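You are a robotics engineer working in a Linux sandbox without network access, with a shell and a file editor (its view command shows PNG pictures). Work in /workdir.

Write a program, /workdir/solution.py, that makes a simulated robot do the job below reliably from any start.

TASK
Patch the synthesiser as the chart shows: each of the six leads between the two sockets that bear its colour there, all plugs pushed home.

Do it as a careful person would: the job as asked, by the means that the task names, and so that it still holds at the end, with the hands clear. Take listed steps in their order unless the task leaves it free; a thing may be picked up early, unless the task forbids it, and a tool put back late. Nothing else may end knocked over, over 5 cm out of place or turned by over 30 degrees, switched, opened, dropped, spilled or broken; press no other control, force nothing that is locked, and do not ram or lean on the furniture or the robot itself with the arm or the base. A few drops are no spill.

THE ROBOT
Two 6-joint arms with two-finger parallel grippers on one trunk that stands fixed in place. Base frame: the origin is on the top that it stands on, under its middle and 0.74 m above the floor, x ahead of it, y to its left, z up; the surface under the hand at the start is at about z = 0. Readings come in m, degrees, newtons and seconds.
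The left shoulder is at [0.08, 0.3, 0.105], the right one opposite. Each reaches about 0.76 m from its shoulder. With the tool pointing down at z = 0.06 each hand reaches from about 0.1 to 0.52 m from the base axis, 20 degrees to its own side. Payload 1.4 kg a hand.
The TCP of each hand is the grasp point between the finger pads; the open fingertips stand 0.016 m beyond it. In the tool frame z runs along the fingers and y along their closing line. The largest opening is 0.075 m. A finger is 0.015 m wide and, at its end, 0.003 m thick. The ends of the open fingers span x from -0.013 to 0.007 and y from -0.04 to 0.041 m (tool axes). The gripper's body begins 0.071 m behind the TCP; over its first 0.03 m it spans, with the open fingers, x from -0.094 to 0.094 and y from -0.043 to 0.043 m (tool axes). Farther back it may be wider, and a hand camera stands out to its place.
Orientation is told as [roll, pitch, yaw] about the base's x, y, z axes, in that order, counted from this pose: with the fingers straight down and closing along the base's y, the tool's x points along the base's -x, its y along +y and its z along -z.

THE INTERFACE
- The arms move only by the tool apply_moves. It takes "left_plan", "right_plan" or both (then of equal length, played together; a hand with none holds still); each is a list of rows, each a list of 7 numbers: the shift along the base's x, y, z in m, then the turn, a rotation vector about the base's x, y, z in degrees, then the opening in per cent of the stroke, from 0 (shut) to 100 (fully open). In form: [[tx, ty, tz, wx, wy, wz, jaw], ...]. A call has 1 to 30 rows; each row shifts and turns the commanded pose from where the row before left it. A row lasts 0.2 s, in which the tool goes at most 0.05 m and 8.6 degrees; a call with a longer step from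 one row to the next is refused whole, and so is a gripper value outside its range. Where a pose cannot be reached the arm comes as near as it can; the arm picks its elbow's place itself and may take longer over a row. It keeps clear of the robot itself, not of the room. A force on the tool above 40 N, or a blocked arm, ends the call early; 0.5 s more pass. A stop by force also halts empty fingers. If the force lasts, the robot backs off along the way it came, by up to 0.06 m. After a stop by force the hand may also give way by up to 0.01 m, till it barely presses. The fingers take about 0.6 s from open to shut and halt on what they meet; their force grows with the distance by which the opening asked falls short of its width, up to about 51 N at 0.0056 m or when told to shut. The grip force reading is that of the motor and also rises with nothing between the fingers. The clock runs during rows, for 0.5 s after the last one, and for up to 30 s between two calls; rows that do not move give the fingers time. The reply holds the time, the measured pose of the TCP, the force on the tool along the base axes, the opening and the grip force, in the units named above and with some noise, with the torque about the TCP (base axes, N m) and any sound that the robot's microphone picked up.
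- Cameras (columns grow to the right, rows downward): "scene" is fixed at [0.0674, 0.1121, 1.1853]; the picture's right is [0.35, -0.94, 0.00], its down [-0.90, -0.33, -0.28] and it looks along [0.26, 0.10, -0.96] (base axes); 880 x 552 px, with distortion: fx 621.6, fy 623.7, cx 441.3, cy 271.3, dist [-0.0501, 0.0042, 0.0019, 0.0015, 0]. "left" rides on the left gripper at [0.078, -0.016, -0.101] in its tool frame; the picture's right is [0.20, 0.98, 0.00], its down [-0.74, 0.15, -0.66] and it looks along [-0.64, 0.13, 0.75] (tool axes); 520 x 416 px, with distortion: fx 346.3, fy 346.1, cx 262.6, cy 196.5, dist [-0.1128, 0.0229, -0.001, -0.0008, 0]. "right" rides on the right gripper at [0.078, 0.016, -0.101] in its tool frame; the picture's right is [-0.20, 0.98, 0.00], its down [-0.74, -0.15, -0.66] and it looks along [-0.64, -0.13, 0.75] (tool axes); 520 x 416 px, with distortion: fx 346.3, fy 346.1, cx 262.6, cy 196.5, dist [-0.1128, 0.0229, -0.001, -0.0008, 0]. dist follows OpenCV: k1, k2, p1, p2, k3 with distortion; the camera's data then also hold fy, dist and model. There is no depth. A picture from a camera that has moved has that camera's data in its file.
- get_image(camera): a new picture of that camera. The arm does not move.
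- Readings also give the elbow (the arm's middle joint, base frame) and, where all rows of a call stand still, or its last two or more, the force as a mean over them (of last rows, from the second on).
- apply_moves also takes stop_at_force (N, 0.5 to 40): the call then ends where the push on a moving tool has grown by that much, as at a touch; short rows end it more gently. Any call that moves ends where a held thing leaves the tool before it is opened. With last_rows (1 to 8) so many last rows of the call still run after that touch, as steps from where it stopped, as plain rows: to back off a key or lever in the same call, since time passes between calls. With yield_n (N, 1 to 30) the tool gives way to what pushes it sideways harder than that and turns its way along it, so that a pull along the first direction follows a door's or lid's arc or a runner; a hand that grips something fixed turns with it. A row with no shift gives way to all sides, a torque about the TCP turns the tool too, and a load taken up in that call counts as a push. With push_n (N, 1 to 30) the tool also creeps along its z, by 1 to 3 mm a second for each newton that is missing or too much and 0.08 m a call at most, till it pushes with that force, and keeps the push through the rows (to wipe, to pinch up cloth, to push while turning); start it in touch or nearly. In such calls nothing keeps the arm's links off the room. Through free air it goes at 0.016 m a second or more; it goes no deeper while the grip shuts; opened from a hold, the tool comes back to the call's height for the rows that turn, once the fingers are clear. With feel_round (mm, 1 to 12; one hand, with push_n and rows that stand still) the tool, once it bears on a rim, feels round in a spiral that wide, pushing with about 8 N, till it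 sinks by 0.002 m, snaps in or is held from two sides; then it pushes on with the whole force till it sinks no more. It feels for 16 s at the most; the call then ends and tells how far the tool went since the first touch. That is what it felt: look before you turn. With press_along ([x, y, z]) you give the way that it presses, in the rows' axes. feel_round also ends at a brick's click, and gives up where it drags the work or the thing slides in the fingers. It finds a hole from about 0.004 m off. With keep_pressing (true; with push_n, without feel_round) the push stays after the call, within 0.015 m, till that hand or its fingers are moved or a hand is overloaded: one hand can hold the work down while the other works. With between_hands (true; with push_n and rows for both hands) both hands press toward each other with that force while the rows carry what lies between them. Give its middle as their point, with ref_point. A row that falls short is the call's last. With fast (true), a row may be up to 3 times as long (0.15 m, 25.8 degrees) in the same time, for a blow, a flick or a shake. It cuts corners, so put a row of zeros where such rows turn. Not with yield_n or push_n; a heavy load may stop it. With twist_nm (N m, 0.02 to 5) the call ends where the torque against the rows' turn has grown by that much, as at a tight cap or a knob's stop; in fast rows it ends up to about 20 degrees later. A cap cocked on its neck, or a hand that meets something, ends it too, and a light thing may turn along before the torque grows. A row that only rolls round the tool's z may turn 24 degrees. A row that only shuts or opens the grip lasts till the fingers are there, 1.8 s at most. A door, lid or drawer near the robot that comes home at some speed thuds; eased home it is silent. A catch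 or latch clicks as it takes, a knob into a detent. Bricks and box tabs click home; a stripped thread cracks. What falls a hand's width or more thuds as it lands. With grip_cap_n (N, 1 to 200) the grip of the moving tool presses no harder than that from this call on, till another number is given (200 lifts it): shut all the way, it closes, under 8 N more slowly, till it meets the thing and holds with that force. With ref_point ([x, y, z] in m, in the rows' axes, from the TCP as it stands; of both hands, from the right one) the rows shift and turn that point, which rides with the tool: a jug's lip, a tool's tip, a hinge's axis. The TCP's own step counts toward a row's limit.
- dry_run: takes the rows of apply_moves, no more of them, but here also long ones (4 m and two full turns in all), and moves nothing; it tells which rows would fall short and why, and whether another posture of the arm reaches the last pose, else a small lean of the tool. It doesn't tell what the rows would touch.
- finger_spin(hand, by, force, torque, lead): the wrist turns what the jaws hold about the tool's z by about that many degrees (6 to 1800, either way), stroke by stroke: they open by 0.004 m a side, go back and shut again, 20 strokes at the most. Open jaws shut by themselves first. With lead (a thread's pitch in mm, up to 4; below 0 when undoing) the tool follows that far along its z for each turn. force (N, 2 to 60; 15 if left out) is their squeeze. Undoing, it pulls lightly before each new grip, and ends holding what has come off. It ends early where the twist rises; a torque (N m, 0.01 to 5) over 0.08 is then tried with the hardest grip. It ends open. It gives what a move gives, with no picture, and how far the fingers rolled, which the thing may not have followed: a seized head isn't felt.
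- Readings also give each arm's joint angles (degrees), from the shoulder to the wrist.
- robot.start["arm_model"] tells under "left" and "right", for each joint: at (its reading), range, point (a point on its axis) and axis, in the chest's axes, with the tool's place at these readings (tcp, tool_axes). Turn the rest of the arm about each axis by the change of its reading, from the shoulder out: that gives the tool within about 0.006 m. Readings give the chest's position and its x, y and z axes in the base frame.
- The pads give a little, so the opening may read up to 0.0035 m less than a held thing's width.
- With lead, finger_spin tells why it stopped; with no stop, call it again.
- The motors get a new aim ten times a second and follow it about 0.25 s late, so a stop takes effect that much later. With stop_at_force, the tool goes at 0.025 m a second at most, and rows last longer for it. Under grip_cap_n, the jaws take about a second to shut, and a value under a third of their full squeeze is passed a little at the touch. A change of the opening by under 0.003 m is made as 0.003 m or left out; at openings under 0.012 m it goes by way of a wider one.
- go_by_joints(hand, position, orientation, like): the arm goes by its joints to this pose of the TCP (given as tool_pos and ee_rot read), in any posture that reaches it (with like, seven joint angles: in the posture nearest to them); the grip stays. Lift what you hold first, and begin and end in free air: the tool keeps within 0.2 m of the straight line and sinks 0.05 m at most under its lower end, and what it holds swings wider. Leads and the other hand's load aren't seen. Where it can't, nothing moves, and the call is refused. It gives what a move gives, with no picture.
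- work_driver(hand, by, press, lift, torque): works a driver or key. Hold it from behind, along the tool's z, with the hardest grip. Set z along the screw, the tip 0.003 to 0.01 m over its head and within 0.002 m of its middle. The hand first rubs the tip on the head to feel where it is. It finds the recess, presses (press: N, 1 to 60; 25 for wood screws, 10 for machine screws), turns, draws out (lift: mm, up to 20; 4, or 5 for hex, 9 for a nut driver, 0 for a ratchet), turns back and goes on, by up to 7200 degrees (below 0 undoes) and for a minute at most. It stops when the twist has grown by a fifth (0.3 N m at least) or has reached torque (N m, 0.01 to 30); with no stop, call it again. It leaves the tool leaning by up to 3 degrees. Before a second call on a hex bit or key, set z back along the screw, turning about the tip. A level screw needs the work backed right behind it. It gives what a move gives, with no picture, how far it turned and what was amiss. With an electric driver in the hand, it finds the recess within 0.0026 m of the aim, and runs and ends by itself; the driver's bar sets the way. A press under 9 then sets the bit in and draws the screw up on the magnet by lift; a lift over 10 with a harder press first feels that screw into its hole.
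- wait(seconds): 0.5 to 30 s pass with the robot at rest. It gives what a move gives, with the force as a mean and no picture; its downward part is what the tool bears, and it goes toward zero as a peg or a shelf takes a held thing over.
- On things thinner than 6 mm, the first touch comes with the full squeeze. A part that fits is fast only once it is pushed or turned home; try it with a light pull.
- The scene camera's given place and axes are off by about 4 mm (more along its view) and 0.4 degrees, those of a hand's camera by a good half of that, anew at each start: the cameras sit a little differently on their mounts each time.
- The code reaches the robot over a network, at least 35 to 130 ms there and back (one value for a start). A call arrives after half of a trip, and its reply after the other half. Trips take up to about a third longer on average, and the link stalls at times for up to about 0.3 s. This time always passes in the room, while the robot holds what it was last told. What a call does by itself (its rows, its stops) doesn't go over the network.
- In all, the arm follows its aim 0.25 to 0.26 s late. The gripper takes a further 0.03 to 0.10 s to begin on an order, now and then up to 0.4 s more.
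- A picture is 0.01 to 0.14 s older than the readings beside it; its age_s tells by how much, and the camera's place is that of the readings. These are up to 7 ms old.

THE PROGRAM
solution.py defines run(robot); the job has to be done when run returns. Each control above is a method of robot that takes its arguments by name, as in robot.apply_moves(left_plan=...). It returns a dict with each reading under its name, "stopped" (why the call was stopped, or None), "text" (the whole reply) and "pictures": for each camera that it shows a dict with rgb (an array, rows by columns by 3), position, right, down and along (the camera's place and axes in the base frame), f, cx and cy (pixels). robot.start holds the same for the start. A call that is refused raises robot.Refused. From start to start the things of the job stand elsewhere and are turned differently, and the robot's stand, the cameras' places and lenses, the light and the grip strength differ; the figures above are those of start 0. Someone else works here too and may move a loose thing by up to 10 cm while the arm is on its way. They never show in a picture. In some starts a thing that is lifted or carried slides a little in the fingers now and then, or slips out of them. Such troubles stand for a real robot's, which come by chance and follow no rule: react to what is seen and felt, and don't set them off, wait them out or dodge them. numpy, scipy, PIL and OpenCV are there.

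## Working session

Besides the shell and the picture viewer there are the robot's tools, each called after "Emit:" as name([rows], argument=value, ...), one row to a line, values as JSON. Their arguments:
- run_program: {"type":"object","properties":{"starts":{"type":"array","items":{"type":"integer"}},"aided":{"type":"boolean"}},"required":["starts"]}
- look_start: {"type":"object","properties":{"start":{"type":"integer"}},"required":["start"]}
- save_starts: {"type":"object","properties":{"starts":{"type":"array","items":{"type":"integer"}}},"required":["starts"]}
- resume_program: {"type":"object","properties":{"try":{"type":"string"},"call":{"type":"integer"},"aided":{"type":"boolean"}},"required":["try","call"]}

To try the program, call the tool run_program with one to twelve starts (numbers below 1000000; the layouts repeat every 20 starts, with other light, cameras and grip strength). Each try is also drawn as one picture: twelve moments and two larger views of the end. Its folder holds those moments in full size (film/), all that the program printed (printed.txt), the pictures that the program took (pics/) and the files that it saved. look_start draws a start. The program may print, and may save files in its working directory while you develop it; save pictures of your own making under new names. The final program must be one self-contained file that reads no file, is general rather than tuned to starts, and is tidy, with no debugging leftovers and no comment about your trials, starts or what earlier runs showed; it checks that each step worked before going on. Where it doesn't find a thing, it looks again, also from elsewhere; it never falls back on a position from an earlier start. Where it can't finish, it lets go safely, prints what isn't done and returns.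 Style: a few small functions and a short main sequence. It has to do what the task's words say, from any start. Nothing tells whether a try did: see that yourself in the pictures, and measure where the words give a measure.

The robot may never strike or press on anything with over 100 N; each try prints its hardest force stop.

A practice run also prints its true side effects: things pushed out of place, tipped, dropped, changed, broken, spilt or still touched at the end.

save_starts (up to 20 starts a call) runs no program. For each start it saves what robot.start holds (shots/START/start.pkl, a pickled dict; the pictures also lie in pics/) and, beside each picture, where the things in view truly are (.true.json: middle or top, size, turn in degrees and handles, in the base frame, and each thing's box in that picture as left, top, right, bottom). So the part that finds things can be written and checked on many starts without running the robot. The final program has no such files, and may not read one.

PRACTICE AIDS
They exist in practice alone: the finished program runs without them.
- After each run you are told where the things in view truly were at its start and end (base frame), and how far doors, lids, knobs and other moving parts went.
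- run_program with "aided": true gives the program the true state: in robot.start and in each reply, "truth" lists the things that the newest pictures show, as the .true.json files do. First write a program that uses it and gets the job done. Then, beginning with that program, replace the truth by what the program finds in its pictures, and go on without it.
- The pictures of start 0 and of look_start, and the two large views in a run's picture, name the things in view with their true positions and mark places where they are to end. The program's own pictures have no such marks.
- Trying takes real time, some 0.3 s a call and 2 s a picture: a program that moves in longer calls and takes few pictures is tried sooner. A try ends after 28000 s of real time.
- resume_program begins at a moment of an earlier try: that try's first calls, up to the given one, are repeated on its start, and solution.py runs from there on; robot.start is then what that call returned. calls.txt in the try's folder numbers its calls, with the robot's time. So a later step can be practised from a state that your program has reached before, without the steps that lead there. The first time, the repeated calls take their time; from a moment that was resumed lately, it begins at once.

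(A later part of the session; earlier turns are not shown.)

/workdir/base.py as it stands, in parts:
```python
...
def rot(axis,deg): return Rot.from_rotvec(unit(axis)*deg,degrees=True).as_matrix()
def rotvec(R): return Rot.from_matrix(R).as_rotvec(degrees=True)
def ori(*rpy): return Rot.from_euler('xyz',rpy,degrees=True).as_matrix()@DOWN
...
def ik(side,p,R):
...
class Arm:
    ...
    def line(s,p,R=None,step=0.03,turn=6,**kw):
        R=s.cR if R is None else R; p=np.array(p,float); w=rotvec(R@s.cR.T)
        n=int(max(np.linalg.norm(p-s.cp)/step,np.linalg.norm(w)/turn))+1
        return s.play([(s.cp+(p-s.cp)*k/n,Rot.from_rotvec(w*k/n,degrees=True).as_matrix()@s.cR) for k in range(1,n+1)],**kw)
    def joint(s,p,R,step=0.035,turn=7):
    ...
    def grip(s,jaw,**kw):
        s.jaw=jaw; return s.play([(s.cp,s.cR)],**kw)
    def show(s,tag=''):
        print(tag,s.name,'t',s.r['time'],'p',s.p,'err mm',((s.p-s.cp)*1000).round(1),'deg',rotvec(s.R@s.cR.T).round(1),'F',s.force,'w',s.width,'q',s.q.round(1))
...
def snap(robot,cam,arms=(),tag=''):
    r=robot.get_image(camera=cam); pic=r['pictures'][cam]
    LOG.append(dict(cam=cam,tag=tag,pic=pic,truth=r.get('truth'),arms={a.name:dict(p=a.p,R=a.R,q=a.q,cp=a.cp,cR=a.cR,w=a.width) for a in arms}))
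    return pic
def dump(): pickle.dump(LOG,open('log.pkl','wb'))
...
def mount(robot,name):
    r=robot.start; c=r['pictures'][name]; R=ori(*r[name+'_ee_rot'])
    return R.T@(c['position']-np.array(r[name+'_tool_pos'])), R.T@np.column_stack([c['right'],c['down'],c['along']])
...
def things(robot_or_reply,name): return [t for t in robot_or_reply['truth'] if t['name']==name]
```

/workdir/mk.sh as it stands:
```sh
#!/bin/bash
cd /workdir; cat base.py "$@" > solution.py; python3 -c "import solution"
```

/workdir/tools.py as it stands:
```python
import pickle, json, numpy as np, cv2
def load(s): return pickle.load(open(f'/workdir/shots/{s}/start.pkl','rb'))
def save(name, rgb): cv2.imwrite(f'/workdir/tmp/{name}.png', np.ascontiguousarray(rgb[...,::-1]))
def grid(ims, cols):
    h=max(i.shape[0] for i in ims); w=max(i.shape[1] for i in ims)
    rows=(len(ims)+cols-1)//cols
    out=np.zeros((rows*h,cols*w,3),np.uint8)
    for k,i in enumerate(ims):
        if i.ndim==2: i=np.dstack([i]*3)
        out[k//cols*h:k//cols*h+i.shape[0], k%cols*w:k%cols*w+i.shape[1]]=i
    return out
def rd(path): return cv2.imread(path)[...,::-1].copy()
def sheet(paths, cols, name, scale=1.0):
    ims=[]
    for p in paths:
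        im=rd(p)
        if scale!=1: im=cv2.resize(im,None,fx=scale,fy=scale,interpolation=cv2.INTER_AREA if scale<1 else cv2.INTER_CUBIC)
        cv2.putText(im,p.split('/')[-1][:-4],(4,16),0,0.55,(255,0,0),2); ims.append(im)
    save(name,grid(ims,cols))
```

View /workdir/tmp/s.png

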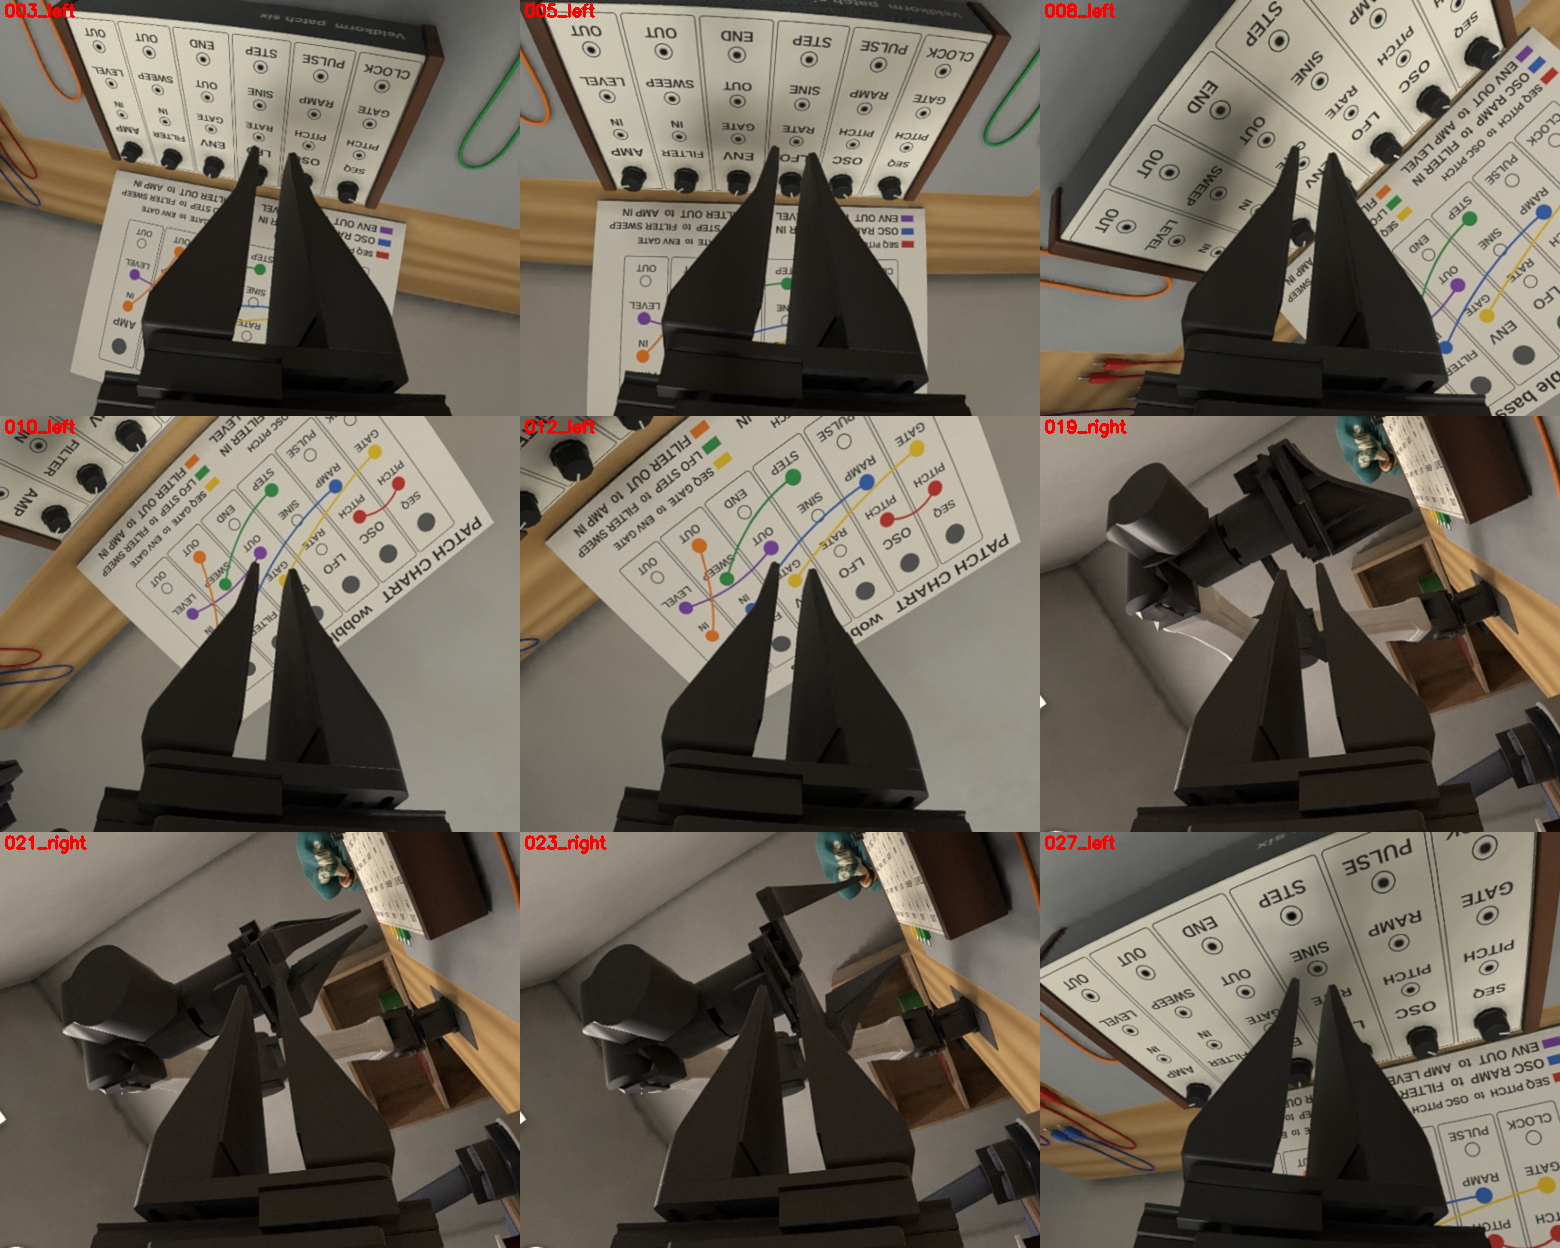

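```bash
cd /workdir; cat >> tools.py <<'E'
import glob
def runlog(n,k=-1): return pickle.load(open(sorted(glob.glob(f'/workdir/runs/{n}*'))[k]+'/log.pkl','rb'))
def Kmat(c): return np.array([[c['f'],0,c['cx']],[0,c.get('fy',c['f']),c['cy']],[0,0,1]])
def proj(c,P):
    R=np.array([c['right'],c['down'],c['along']]); P=np.array(P,float); sh=P.shape
    return cv2.projectPoints((P.reshape(-1,3)-c['position'])@R.T,np.zeros(3),np.zeros(3),Kmat(c),np.array(c.get('dist',np.zeros(5)),float))[0].reshape(sh[:-1]+(2,))
def plane(c,o,u,v,ur,vr,res):
    U,V=np.meshgrid(np.arange(*ur,res),np.arange(*vr,res))
    m=proj(c,o+U[...,None]*u+V[...,None]*v).astype(np.float32)
    return cv2.remap(c['rgb'],m[...,0],m[...,1],cv2.INTER_CUBIC)
E
python3 - <<'E'
import sys; sys.path.insert(0,'/workdir')
from base import *
from tools import *
G=runlog('003')
ims=[]
for k,(ax,off) in ((5,(0,-0.01)),(6,(1,0))):
    e=G[k]; a=e['arms']['left']; R=a['R']
    im=plane(e['pic'],a['p']+R[:,1]*off,R[:,ax],R[:,2],(-0.12,0.12),(-0.2,0.04),0.0004)
    im=(255*(im/255.)**0.55).astype(np.uint8)
    for i in range(0,600,50):
        cv2.line(im,(i,0),(i,600),(0,255,0) if i!=300 else (255,0,0),1); cv2.line(im,(0,i),(600,i),(0,255,0) if i!=500 else (255,0,0),1)
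    ims.append(im)
e=G[1]
im=plane(e['pic'],np.array([0.34,0.14,0.061]),-Y,-X,(-0.17,0.17),(-0.1,0.12),0.0005)
ims.append(im)
save('s',grid(ims,3))
print([t for t in (G[1]['truth'] or [])])
E
```

```text
[]
```

View /workdir/tmp/s.png

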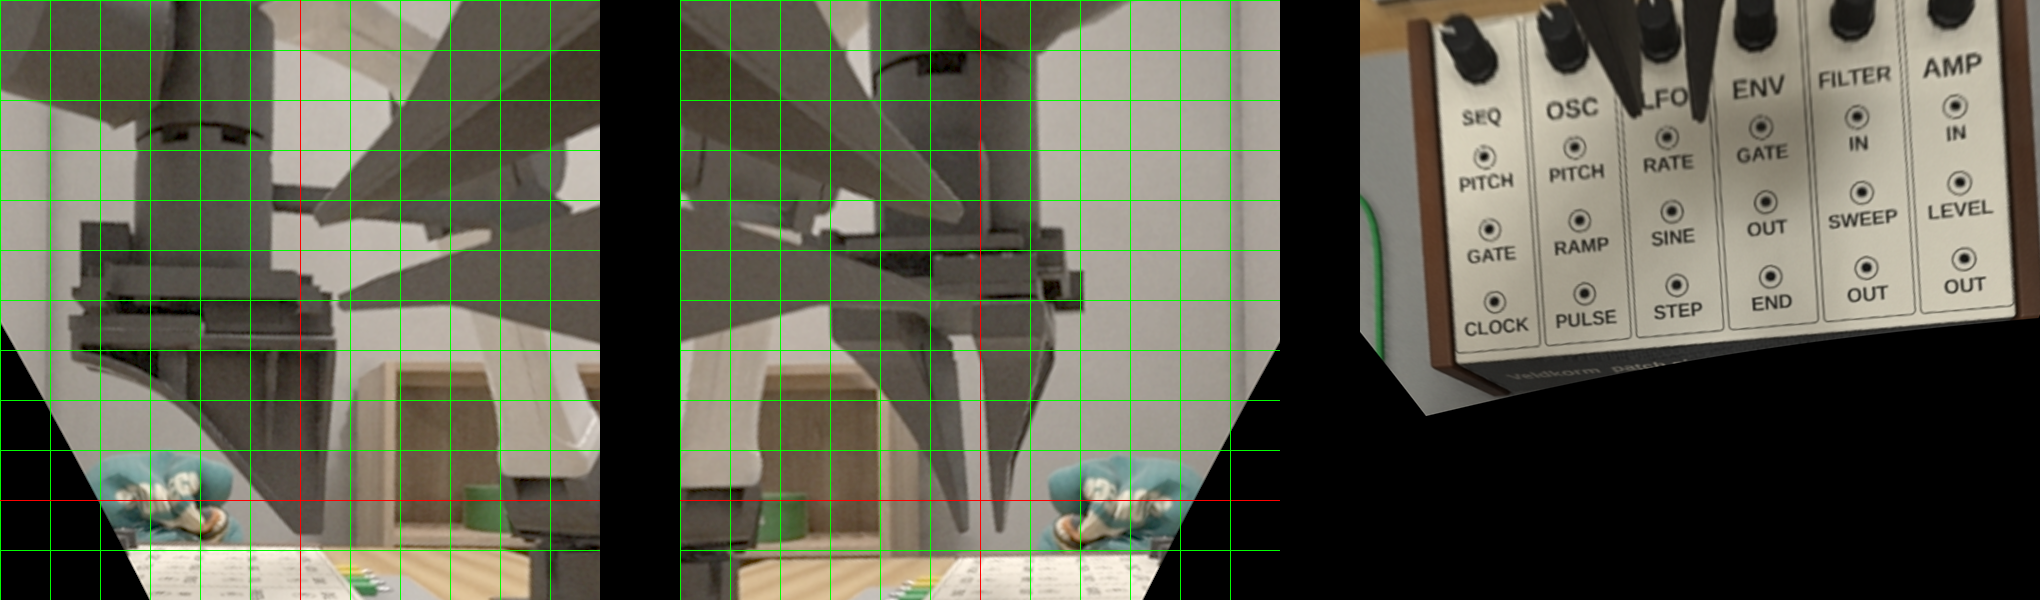

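```bash
cd /workdir; python3 - <<'E'
import sys; sys.path.insert(0,'/workdir')
from base import *
from tools import *
G=runlog('003')
a=G[9]['pic']['rgb'][20:170,200:400]; b=load(5)['pictures']['left']['rgb'][0:150,150:350]
c=load(16)['pictures']['right']['rgb'][0:150,200:400]
d=load(7)['pictures']['scene']['rgb'][390:490,310:440]
ims=[cv2.resize(i,(800,600),interpolation=cv2.INTER_CUBIC) for i in (a,b,c,d)]
save('s',grid(ims,2))
E
```

```text
(no output)
```

View /workdir/tmp/s.png

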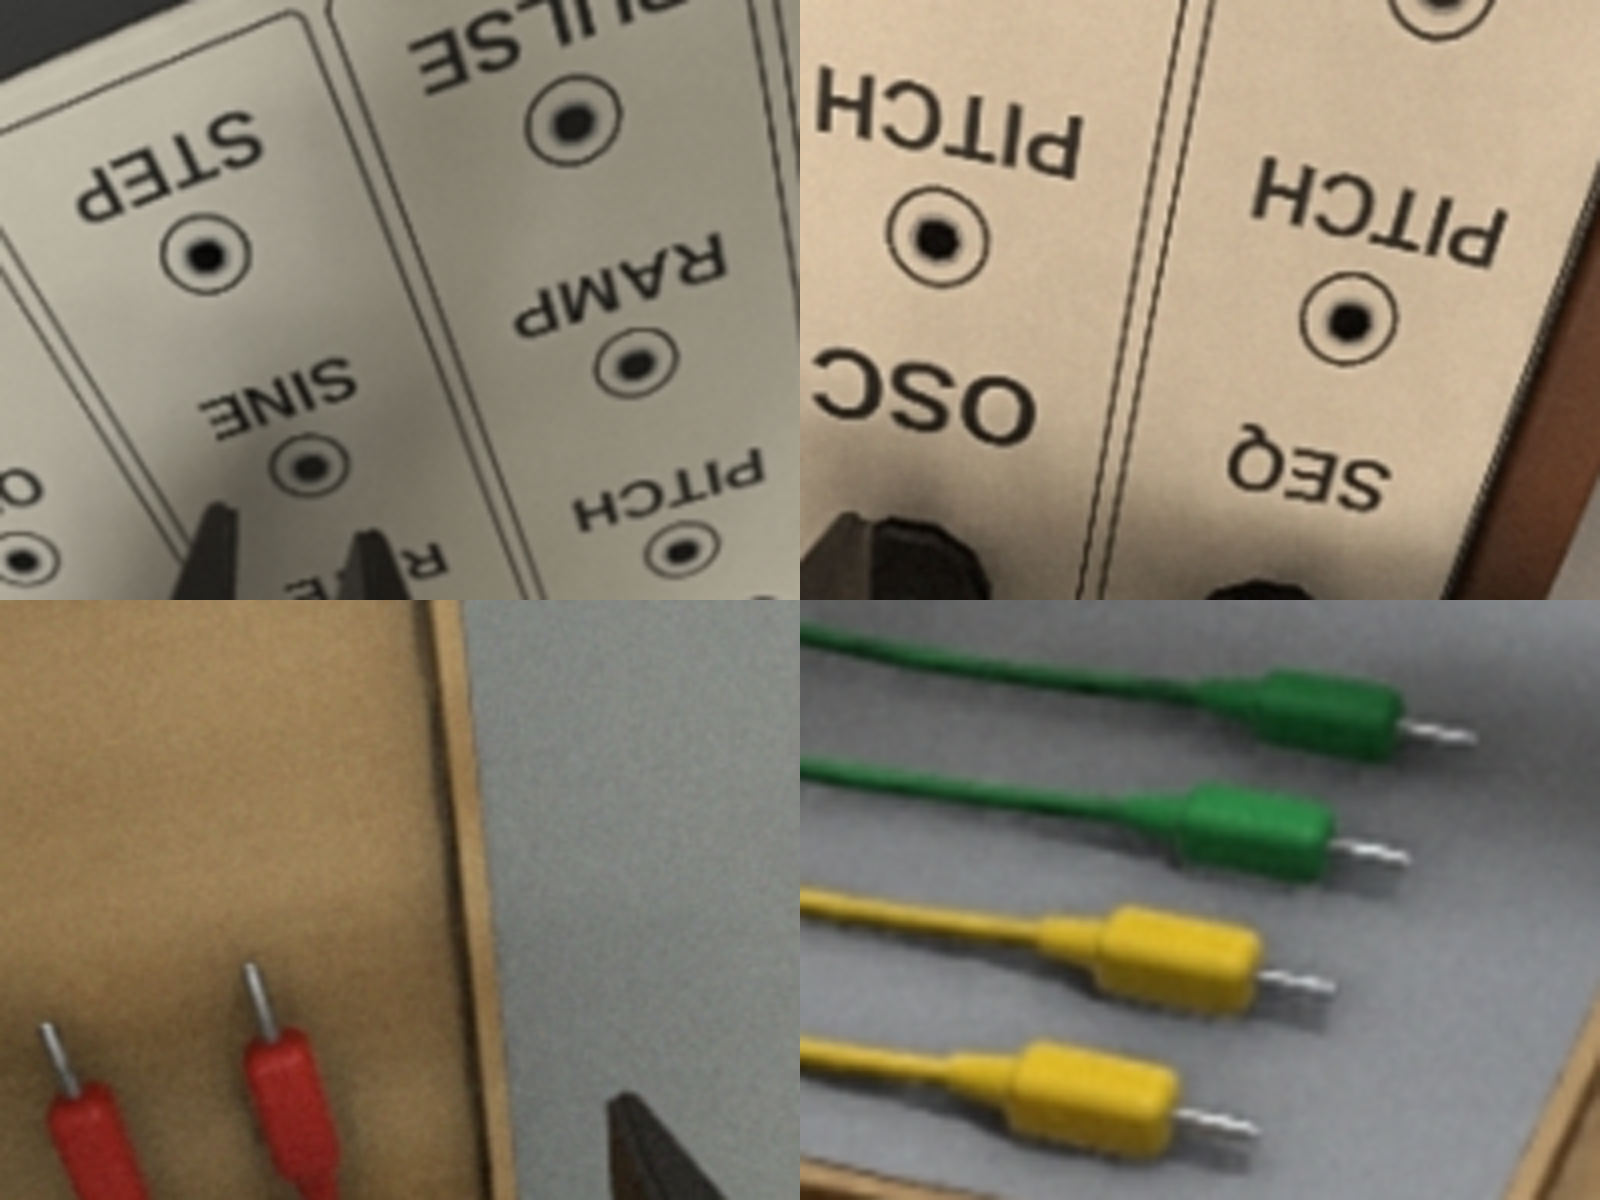

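```bash
cd /workdir
cat > pan.py <<'E'
from base import *
from tools import *
def socket_template(res):
    r=np.hypot(*np.mgrid[-0.0075:0.00751:res,-0.0075:0.00751:res])
    t=1-0.9/(1+np.exp((r-0.0026)/0.0003))-0.45*np.exp(-((r-0.0055)/0.0006)**2)
    return t.astype(np.float32)
def sockets_in(c,z=0.061,res=0.0005,centre=(0.33,0.18),half=(0.17,0.3),thr=0.6):
    o=np.array([*centre,z]); im=plane(c,o,X,Y,(-half[0],half[0]),(-half[1],half[1]),res)
    g=cv2.cvtColor(im,cv2.COLOR_RGB2GRAY).astype(np.float32)
    t=socket_template(res); s=cv2.matchTemplate(g,t,cv2.TM_CCOEFF_NORMED); h=t.shape[0]//2
    pk=np.argwhere((s>thr)&(s==cv2.dilate(s,np.ones((15,15)))))
    out=[]
    for i,j in pk:
        if not(0<i<s.shape[0]-1 and 0<j<s.shape[1]-1) or g[i:i+2*h,j:j+2*h].std()<5: continue
        di=(s[i-1,j]-s[i+1,j])/(2*(s[i-1,j]-2*s[i,j]+s[i+1,j])); dj=(s[i,j-1]-s[i,j+1])/(2*(s[i,j-1]-2*s[i,j]+s[i,j+1]))
        out.append([*(o+X*((j+dj+h)*res-half[0])+Y*((i+di+h)*res-half[1])),s[i,j]])
    return np.array(out)
E
python3 - <<'E'
import sys; sys.path.insert(0,'/workdir')
from pan import *
G=runlog('003')
for k in (0,1,2,8):
    S=sockets_in(G[k]['pic']); print(k,len(S)); print(np.round(S[np.argsort(-S[:,1])][:,[0,1,3]].T,3))
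E
```

```text
0 18
[[0.368 0.331 0.295 0.372 0.335 0.298 0.377 0.34  0.303 0.382 0.344 0.307 0.386 0.349 0.311 0.391 0.353 0.315]
 [0.249 0.247 0.245 0.203 0.2   0.198 0.155 0.153 0.151 0.107 0.105 0.103 0.058 0.056 0.054 0.008 0.006 0.004]
 [0.919 0.923 0.944 0.92  0.938 0.943 0.909 0.921 0.951 0.918 0.924 0.943 0.899 0.933 0.936 0.872 0.899 0.926]]
1 18
[[0.362 0.325 0.289 0.367 0.33  0.293 0.371 0.334 0.298 0.377 0.339 0.302 0.382 0.344 0.306 0.387 0.349 0.311]
 [0.248 0.245 0.243 0.203 0.2   0.198 0.157 0.154 0.152 0.11  0.107 0.105 0.062 0.059 0.057 0.013 0.01  0.008]
 [0.89  0.912 0.899 0.907 0.937 0.938 0.923 0.933 0.946 0.935 0.935 0.969 0.917 0.941 0.96  0.935 0.931 0.937]]
2 11
[[0.362 0.326 0.368 0.331 0.294 0.336 0.299 0.341 0.303 0.347 0.308]
 [0.199 0.197 0.153 0.151 0.149 0.104 0.102 0.055 0.053 0.004 0.003]
 [0.927 0.869 0.942 0.933 0.916 0.923 0.877 0.877 0.914 0.859 0.917]]
8 0Traceback (most recent call last):
  File "<stdin>", line 5, in <module>
IndexError: too many indices for array: array is 1-dimensional, but 2 were indexed
```

```bash
cd /workdir; cat >> pan.py <<'E'
def gridpts(rp=0.036): return np.array([[(1-r)*rp,(2.5-c)*0.046,0] for c in range(6) for r in range(3)])
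def pnp(c,S,origin,rp=0.036):
    Gp=gridpts(rp); W=Gp+origin
    best=None
    for yaw in range(-9,10,3):
        Wr=Gp@rot(Z,yaw).T+origin
        for s in S:
            i=np.argmin(np.linalg.norm(Wr-s[:3],axis=1))
            D=np.linalg.norm((Wr-Wr[i]+s[:3])[:,None]-S[None,:,:3],axis=2)
            sc=np.exp(-(D.min(1)/0.006)**2).sum()
            if best is None or sc>best[0]: best=(sc,D)
    D=best[1]; ok=D.min(1)<0.014
    px=proj(c,S[D.argmin(1)[ok],:3])
    Rc=np.array([c['right'],c['down'],c['along']])
    rv=cv2.Rodrigues(Rc)[0]; tv=(Rc@(origin-c['position'])).reshape(3,1)
    _,rv,tv=cv2.solvePnP(Gp[ok],px,Kmat(c),np.array(c['dist']),rv,tv,True)
    e=cv2.projectPoints(Gp[ok],rv,tv,Kmat(c),np.array(c['dist']))[0][:,0]-px
    Rm=cv2.Rodrigues(rv)[0]
    return Rm.T,(-Rm.T@tv).ravel(),np.sqrt((e**2).mean()),ok.sum()
E
python3 - <<'E'
import sys; sys.path.insert(0,'/workdir')
from pan import *
G=runlog('003')
o=np.array([0.334,0.128,0.061])
SS={k:sockets_in(G[k]['pic']) for k in range(len(G)) if G[k]['cam']=='left'}
for rp in (0.035,0.0355,0.036,0.0365,0.037): print(rp,[round(pnp(G[k]['pic'],SS[k],o,rp)[2],3) for k in (0,1,2,9)])
for k in [0,1,2]+list(range(9,len(G))):
    c=G[k]['pic']; a=G[k]['arms']['left']
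    Rc,pc,e,n=pnp(c,SS[k],o)
    Rr=np.column_stack([c['right'],c['down'],c['along']]); dR=Rc@Rr.T
    tcp=pc+dR@(a['p']-c['position'])+o
    print(k,n,round(e,2),'rot err',rotvec(dR).round(2),'tcp true-read',((tcp-a['p'])*1000).round(1),'true-cmd',((tcp-a['cp'])*1000).round(1),'cmd',(a['cp']*1000).round())
E
```

```text
0.035 [np.float64(0.283), np.float64(0.38), np.float64(0.329), np.float64(0.481)]
0.0355 [np.float64(0.136), np.float64(0.191), np.float64(0.164), np.float64(0.248)]
0.036 [np.float64(0.049), np.float64(0.053), np.float64(0.068), np.float64(0.148)]
0.0365 [np.float64(0.171), np.float64(0.199), np.float64(0.197), np.float64(0.327)]
0.037 [np.float64(0.311), np.float64(0.379), np.float64(0.356), np.float64(0.558)]
0 18 0.05 rot err [ 2.39  0.29 -3.39] tcp true-read [ 2.8 -4.8 -5.2] true-cmd [ 2.3 -1.2 -8.3] cmd [249. 186. 219.]
1 18 0.05 rot err [ 2.58  0.61 -3.71] tcp true-read [ 2.7 -4.4 -4.8] true-cmd [ 1.8 -4.5 -6.8] cmd [278. 133. 187.]
2 11 0.07 rot err [ 3.3   0.84 -3.37] tcp true-read [ 4.2 -2.6 -3.5] true-cmd [ 3.6 -3.  -1.9] cmd [296. 122. 138.]
9 15 0.15 rot err [ 2.39  0.63 -3.89] tcp true-read [ 1.8 -5.3 -4.4] true-cmd [ 3.1 -5.2 -5.7] cmd [300. 160. 130.]
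10 15 0.15 rot err [ 2.39  0.6  -3.85] tcp true-read [ 1.8 -5.2 -4.3] true-cmd [ 1.1 -5.2 -5.7] cmd [302. 160. 130.]
11 15 0.06 rot err [ 2.37  0.63 -3.88] tcp true-read [ 1.9 -5.3 -4.2] true-cmd [-0.  -5.5 -5.3] cmd [304. 160. 130.]
12 15 0.06 rot err [ 2.38  0.62 -3.88] tcp true-read [ 1.8 -5.3 -4. ] true-cmd [ 0.2 -6.7 -4.1] cmd [306. 160. 130.]
13 15 0.06 rot err [ 2.37  0.63 -3.86] tcp true-read [ 2.  -5.3 -4.1] true-cmd [ 0.2 -6.1 -4.3] cmd [308. 160. 130.]
14 15 0.06 rot err [ 2.4   0.66 -3.8 ] tcp true-read [ 2.2 -5.  -4.1] true-cmd [ 2.2 -6.1 -4.2] cmd [306. 160. 130.]
15 14 0.06 rot err [ 2.38  0.66 -3.74] tcp true-read [ 2.3 -4.9 -4.4] true-cmd [ 3.3 -5.6 -6. ] cmd [304. 160. 130.]
16 14 0.05 rot err [ 2.37  0.64 -3.63] tcp true-read [ 2.5 -4.3 -4.3] true-cmd [ 3.9 -5.2 -5.3] cmd [302. 160. 130.]
17 15 0.14 rot err [ 2.39  0.62 -3.58] tcp true-read [ 2.2 -4.1 -4.3] true-cmd [ 2.9 -5.4 -5.6] cmd [300. 160. 130.]
18 15 0.06 rot err [ 2.37  0.67 -3.63] tcp true-read [ 2.6 -4.2 -4.3] true-cmd [ 3.7 -4.7 -6.3] cmd [298. 160. 130.]
19 15 0.07 rot err [ 2.4   0.64 -3.64] tcp true-read [ 2.6 -3.9 -4.4] true-cmd [ 2.9 -4.  -5.8] cmd [296. 160. 130.]
20 15 0.07 rot err [ 2.39  0.62 -3.73] tcp true-read [ 2.2 -4.3 -4.3] true-cmd [ 0.9 -3.9 -5.8] cmd [298. 160. 130.]
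21 15 0.06 rot err [ 2.37  0.61 -3.85] tcp true-read [ 1.9 -5.3 -4.4] true-cmd [ 0.1 -4.6 -4.5] cmd [300. 160. 130.]
22 15 0.06 rot err [ 2.37  0.62 -3.85] tcp true-read [ 1.9 -5.3 -4.3] true-cmd [ 0.1 -5.9 -4.3] cmd [300. 162. 130.]
23 15 0.08 rot err [ 2.36  0.62 -3.84] tcp true-read [ 2.  -5.3 -4. ] true-cmd [ 1.6 -5.7 -4.3] cmd [300. 164. 130.]
24 15 0.06 rot err [ 2.38  0.65 -3.83] tcp true-read [ 1.9 -5.3 -4.4] true-cmd [ 2.  -6.  -4.8] cmd [300. 166. 130.]
25 15 0.06 rot err [ 2.4   0.63 -3.83] tcp true-read [ 1.8 -5.1 -4. ] true-cmd [ 3.  -5.6 -4.3] cmd [300. 168. 130.]
26 15 0.06 rot err [ 2.36  0.65 -3.62] tcp true-read [ 2.5 -4.2 -4.4] true-cmd [ 3.  -4.1 -4.8] cmd [300. 166. 130.]
27 15 0.06 rot err [ 2.38  0.67 -3.61] tcp true-read [ 2.6 -4.  -4.2] true-cmd [ 2.4 -2.8 -4.4] cmd [300. 164. 130.]
28 15 0.06 rot err [ 2.37  0.64 -3.61] tcp true-read [ 2.4 -3.5 -4.2] true-cmd [ 1.7 -2.5 -4.3] cmd [300. 162. 130.]
29 15 0.06 rot err [ 2.36  0.62 -3.61] tcp true-read [ 2.6 -3.9 -4.2] true-cmd [ 1.4 -2.  -4.2] cmd [300. 160. 130.]
30 14 0.07 rot err [ 2.44  0.55 -3.74] tcp true-read [ 2.2 -4.5 -4.3] true-cmd [ 2.7 -2.5 -4. ] cmd [300. 158. 130.]
31 15 0.07 rot err [ 2.38  0.6  -3.59] tcp true-read [ 2.5 -3.7 -4.1] true-cmd [ 2.5 -2.8 -3.6] cmd [300. 156. 130.]
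32 16 0.15 rot err [ 2.39  0.57 -3.65] tcp true-read [ 2.  -4.1 -4.2] true-cmd [ 2.1 -4.2 -4.3] cmd [300. 158. 130.]
33 14 0.06 rot err [ 2.41  0.62 -3.84] tcp true-read [ 2.  -5.4 -4.5] true-cmd [ 2.8 -5.8 -4.4] cmd [300. 160. 130.]
34 15 0.11 rot err [ 2.42  0.61 -3.81] tcp true-read [ 1.8 -5.  -4.3] true-cmd [ 1.8 -4.9 -6.3] cmd [300. 160. 132.]
35 15 0.06 rot err [ 2.36  0.6  -3.82] tcp true-read [ 2.1 -5.2 -4.2] true-cmd [ 2.4 -6.  -4.8] cmd [300. 160. 134.]
36 15 0.07 rot err [ 2.4   0.63 -3.81] tcp true-read [ 2.1 -4.9 -4.2] true-cmd [ 2.  -5.1 -5.6] cmd [300. 160. 136.]
37 15 0.06 rot err [ 2.4   0.65 -3.85] tcp true-read [ 1.8 -5.2 -4.4] true-cmd [ 2.  -5.  -6.4] cmd [300. 160. 138.]
38 15 0.06 rot err [ 2.39  0.66 -3.85] tcp true-read [ 1.8 -5.2 -4.3] true-cmd [ 2.2 -5.1 -4.4] cmd [300. 160. 136.]
39 15 0.07 rot err [ 2.39  0.62 -3.87] tcp true-read [ 1.6 -5.1 -4.2] true-cmd [ 1.8 -4.9 -4.7] cmd [300. 160. 134.]
40 16 0.11 rot err [ 2.4   0.61 -3.82] tcp true-read [ 1.8 -5.2 -4.3] true-cmd [ 1.3 -4.8 -5. ] cmd [300. 160. 132.]
41 15 0.09 rot err [ 2.4   0.63 -3.8 ] tcp true-read [ 2.  -4.6 -4.5] true-cmd [ 1.5 -4.5 -5. ] cmd [300. 160. 130.]
42 15 0.07 rot err [ 2.38  0.64 -3.76] tcp true-read [ 2.2 -4.7 -4.2] true-cmd [ 1.4 -4.6 -5. ] cmd [300. 160. 128.]
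43 15 0.08 rot err [ 2.38  0.63 -3.79] tcp true-read [ 2.1 -4.8 -4.1] true-cmd [ 1.9 -5.1 -3. ] cmd [300. 160. 126.]
44 15 0.07 rot err [ 2.39  0.64 -3.75] tcp true-read [ 2.2 -4.7 -4.3] true-cmd [ 1.9 -5.1 -5.1] cmd [300. 160. 128.]
45 15 0.1 rot err [ 2.4   0.58 -3.74] tcp true-read [ 2.2 -4.6 -4.4] true-cmd [ 2.2 -5.  -6.8] cmd [300. 160. 130.]
```

```bash
cd /workdir
python3 - <<'E'
import sys; sys.path.insert(0,'/workdir')
from pan import *
G=runlog('003')
o=np.array([0.334,0.128,0.061])
c=dict(G[1]['pic']); Rc,pc,e,n=pnp(c,sockets_in(c),o)
c['position']=pc; c['right'],c['down'],c['along']=Rc.T
ims=[]
for z in (0,0.014):
    im=plane(c,np.array([0,0,z]),-Y,-X,(-0.17,0.17),(-0.11,0.08),0.0004)
    for i in range(0,850,25): cv2.line(im,(i,0),(i,600),(0,255,0) if i!=425 else (255,0,0),1) if i%50==25 else 0; cv2.line(im,(0,i),(850,i),(0,255,0) if i!=275 else (255,0,0),1) if i%50==25 else 0
    ims.append(im)
save('s',grid(ims,2))
E
```

```text
(no output)
```

View /workdir/tmp/s.png

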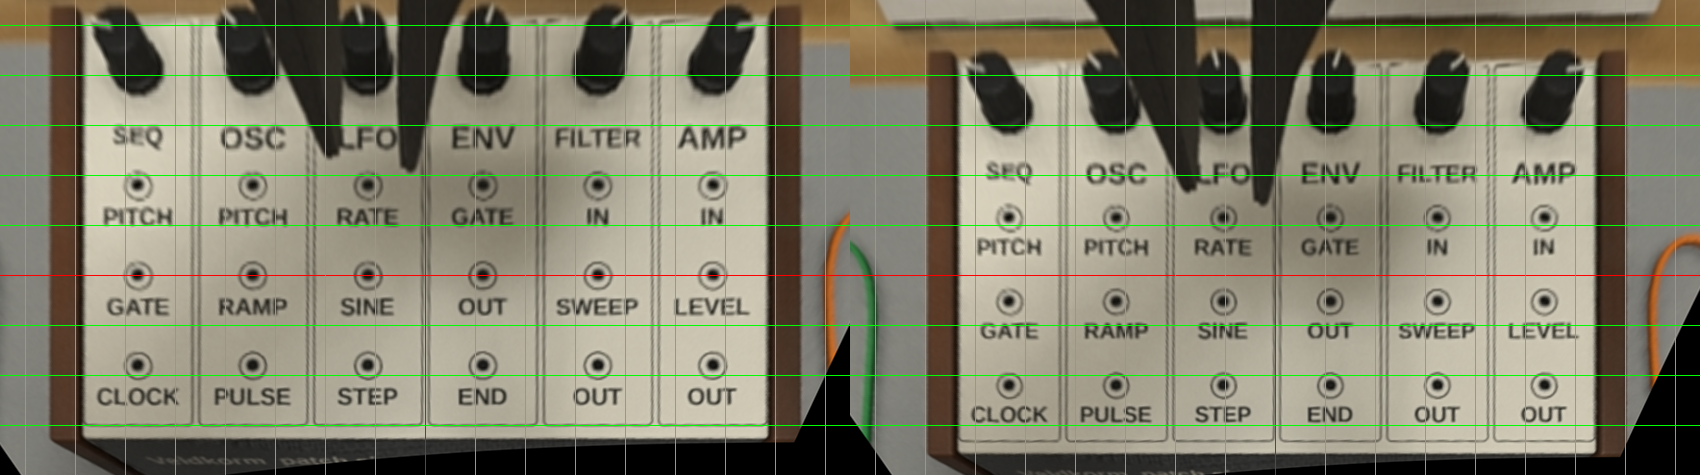

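```bash
cd /workdir
python3 - <<'E'
import re
t=open('/workdir/tools.py').read(); p=open('/workdir/pan.py').read()
open('/workdir/vis0.py','w').write(t[t.index('def Kmat'):]+p[p.index('def socket_template'):])
E
cat > e3.py <<'E'
def truthplug(robot,colour,near):
    r=robot.get_image(camera='scene')
    T=things(r,colour+' plug')
    if not T: print('not seen'); return None
    t=min(T,key=lambda t:np.linalg.norm(np.array(t['centre'])-near)); print('  truth',t['centre'],t['yaw'],t['tilt']); return t
def run(robot):
    L,R=Arm(robot,'left'),Arm(robot,'right'); A=(L,R)
    O=np.array([0.351,0.192,0.061]); PY=rot(Z,1)
    L.jaw=40
    L.joint([0.30,0.26,0.15],ori(0,-10,0))
    c=snap(robot,'left',A); Rc,pc,e,n=pnp(c,sockets_in(c),O); Rc,pc=PY@Rc,PY@pc+O
    mp,mR=mount(robot,'left'); Rt=Rc@mR.T; pt=pc-Rt@mp
    cR=L.R.T@Rt; cp=L.R.T@(pt-L.p); print(n,e,rotvec(cR),cp)
    def cmd(p,R,tip=np.zeros(3)):
        Rr=R@cR.T; return p-R@tip-Rr@cp,Rr
    tip=np.array([0,0,0.012])
    P=np.array([0.237,0.412,0.015])
    Rp=ori(0,30,1)
    print(ik(1,*cmd(P,Rp,tip)))
    L.joint(*cmd(P+Z*0.09,ori(0,0,1),tip)); snap(robot,'left',A)
    L.joint(*cmd(P+Z*0.02,Rp,tip)); L.show(); snap(robot,'left',A); snap(robot,'scene',A)
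    L.line(*cmd(P-Z*0.006,Rp,tip),step=0.004,stop_at_force=8); L.show('down'); snap(robot,'left',A); snap(robot,'scene',A)
    L.cp=L.p.copy()
    L.grip(0); L.show('grip'); snap(robot,'left',A); truthplug(robot,'green',P)
    L.line(L.cp+Z*0.02); 
    L.joint(*cmd(P+Z*0.09,ori(0,0,1),tip)); snap(robot,'left',A); truthplug(robot,'green',L.p)
    S=O+PY@np.array([-0.036,0.023,0]); Ri=ori(0,-60,0)
    L.joint(*cmd(P+Z*0.15,ori(0,-30,1),tip));  truthplug(robot,'green',L.p)
    L.joint(*cmd(S+Z*0.08,Ri,tip)); L.show(); snap(robot,'left',A); truthplug(robot,'green',L.p)
    L.line(*cmd(S+Z*0.04,Ri,tip)); L.show(); snap(robot,'left',A); truthplug(robot,'green',L.p); print(S)
    dump()
E
./mk.sh vis0.py e3.py
```

```text
(no output)
```

Emit:
run_program(starts=[18], aided=true)

```text
start 18: the program ran to its end; ended at 21 s after 25 calls; force stops 0; side effects: patch lead green b is still touched; picture: runs/004_start18/film.png
truly, at the start (base frame, m): red lead middle [0.491, -0.19, 0.003]; red plug middle [0.383, -0.188, 0.006], turned 98.0 degrees; red plug middle [0.388, -0.223, 0.006], turned 98.0 degrees; yellow lead middle [0.339, 0.502, 0.012]; yellow plug middle [0.232, 0.517, 0.015], turned 91.0 degrees; yellow plug middle [0.232, 0.482, 0.015], turned 91.0 degrees; blue lead middle [0.581, -0.237, 0.003]; blue plug middle [0.474, -0.258, 0.006], turned 111.0 degrees; blue plug middle [0.487, -0.291, 0.006], turned 111.0 degrees; green lead middle [0.34, 0.432, 0.012]; green plug middle [0.233, 0.447, 0.015], turned 91.0 degrees; green plug middle [0.233, 0.412, 0.015], turned 91.0 degrees; purple lead middle [0.603, -0.427, 0.003]; purple plug middle [0.515, -0.363, 0.006], turned 63.0 degrees; purple plug middle [0.5, -0.394,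 0.006], turned 63.0 degrees; orange lead middle [0.349, -0.028, 0.012]
truly, at the end (base frame, m): red lead middle [0.491, -0.19, 0.003]; red plug middle [0.383, -0.188, 0.006], turned 98.0 degrees; red plug middle [0.388, -0.223, 0.006], turned 98.0 degrees; yellow lead middle [0.339, 0.502, 0.012]; yellow plug middle [0.232, 0.517, 0.015], turned 91.0 degrees; yellow plug middle [0.232, 0.482, 0.015], turned 91.0 degrees; blue lead middle [0.581, -0.237, 0.003]; blue plug middle [0.474, -0.258, 0.006], turned 111.0 degrees; blue plug middle [0.487, -0.291, 0.006], turned 111.0 degrees; green lead middle [0.35, 0.308, 0.091]; green plug middle [0.255, 0.41, 0.02], turned 41.0 degrees; green plug middle [0.317, 0.216, 0.086], turned 89.0 degrees; purple lead middle [0.603, -0.427, 0.003]; purple plug middle [0.515, -0.363, 0.006], turned 63.0 degrees; purple plug middle [0.5, -0.394, 0.006], turned 63.0 degrees; orange lead middle [0.349, -0.028, 0.012]
14 0.049198063473736085 [1.2795 1.443  1.4953] [0.0015 0.0028 0.0016]
[19.7194 26.2161 17.2207 73.4723 10.0737 15.1548]
 left t 8.8 p [0.2443 0.4096 0.0464] err mm [-0.9  0.3  0.4] deg [-0.2 -0.5  0.1] F [-6.2 -1.  -0.4] w 0.0304 q [20.  23.6 15.5 77.3  9.8 15.6]
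down left t 11.1 p [0.2446 0.4095 0.0262] err mm [-0.6  0.2  6.2] deg [-0.1 -0.   0.2] F [0.  0.4 4. ] w 0.0304 q [19.9 26.2 17.3 73.4 10.  15.2]
grip left t 12.3 p [0.2447 0.4097 0.0261] err mm [ 0.1  0.2 -0.1] deg [-0.1 -0.   0.1] F [-0.6 -0.2  2.2] w 0.0111 q [19.9 26.1 17.3 73.4 10.  15.2]
  truth [0.234, 0.407, 0.015] 91.0 90
  truth [0.233, 0.405, 0.096] 90.0 61
  truth [0.234, 0.403, 0.15] 90.0 31
 left t 19.4 p [0.305  0.2139 0.1413] err mm [ 1.4  2.4 -7.9] deg [0.1 0.7 0.1] F [-2.   0.  -2.1] w 0.0109 q [-36.3 -43.5  55.7  23.2  32.4 -21.4]
  truth [0.316, 0.217, 0.118] 89.0 3
 left t 20.7 p [0.305  0.2126 0.1075] err mm [ 1.4  1.1 -1.7] deg [-0.6 -0.8  0.3] F [-0.1 -0.6  5.6] w 0.0109 q [-37.  -44.1  64.6  13.4  33.3 -21.8]
  truth [0.317, 0.216, 0.086] 89.0 2
[0.3146 0.2144 0.061 ]
```

```bash
cd /workdir; ls runs/004*/pics | grep png | tr '\n' ' '; python3 - <<'E'
import sys; sys.path.insert(0,'/workdir')
from tools import *
ps=sorted(glob.glob('/workdir/runs/004*/pics/*left.png'))[2:]
sheet(ps,4,'s',0.8)
ps=sorted(glob.glob('/workdir/runs/004*/pics/*scene.png'))[2:]
save('s2',grid([rd(p)[120:520,150:700] for p in ps],3))
E
```

```text
000_left.png 000_right.png 000_scene.png 002_left.png 005_left.png 007_left.png 008_scene.png 010_left.png 011_scene.png 013_left.png 014_scene.png 017_left.png 018_scene.png 020_scene.png 022_left.png 023_scene.png 025_left.png 026_scene.png 
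```

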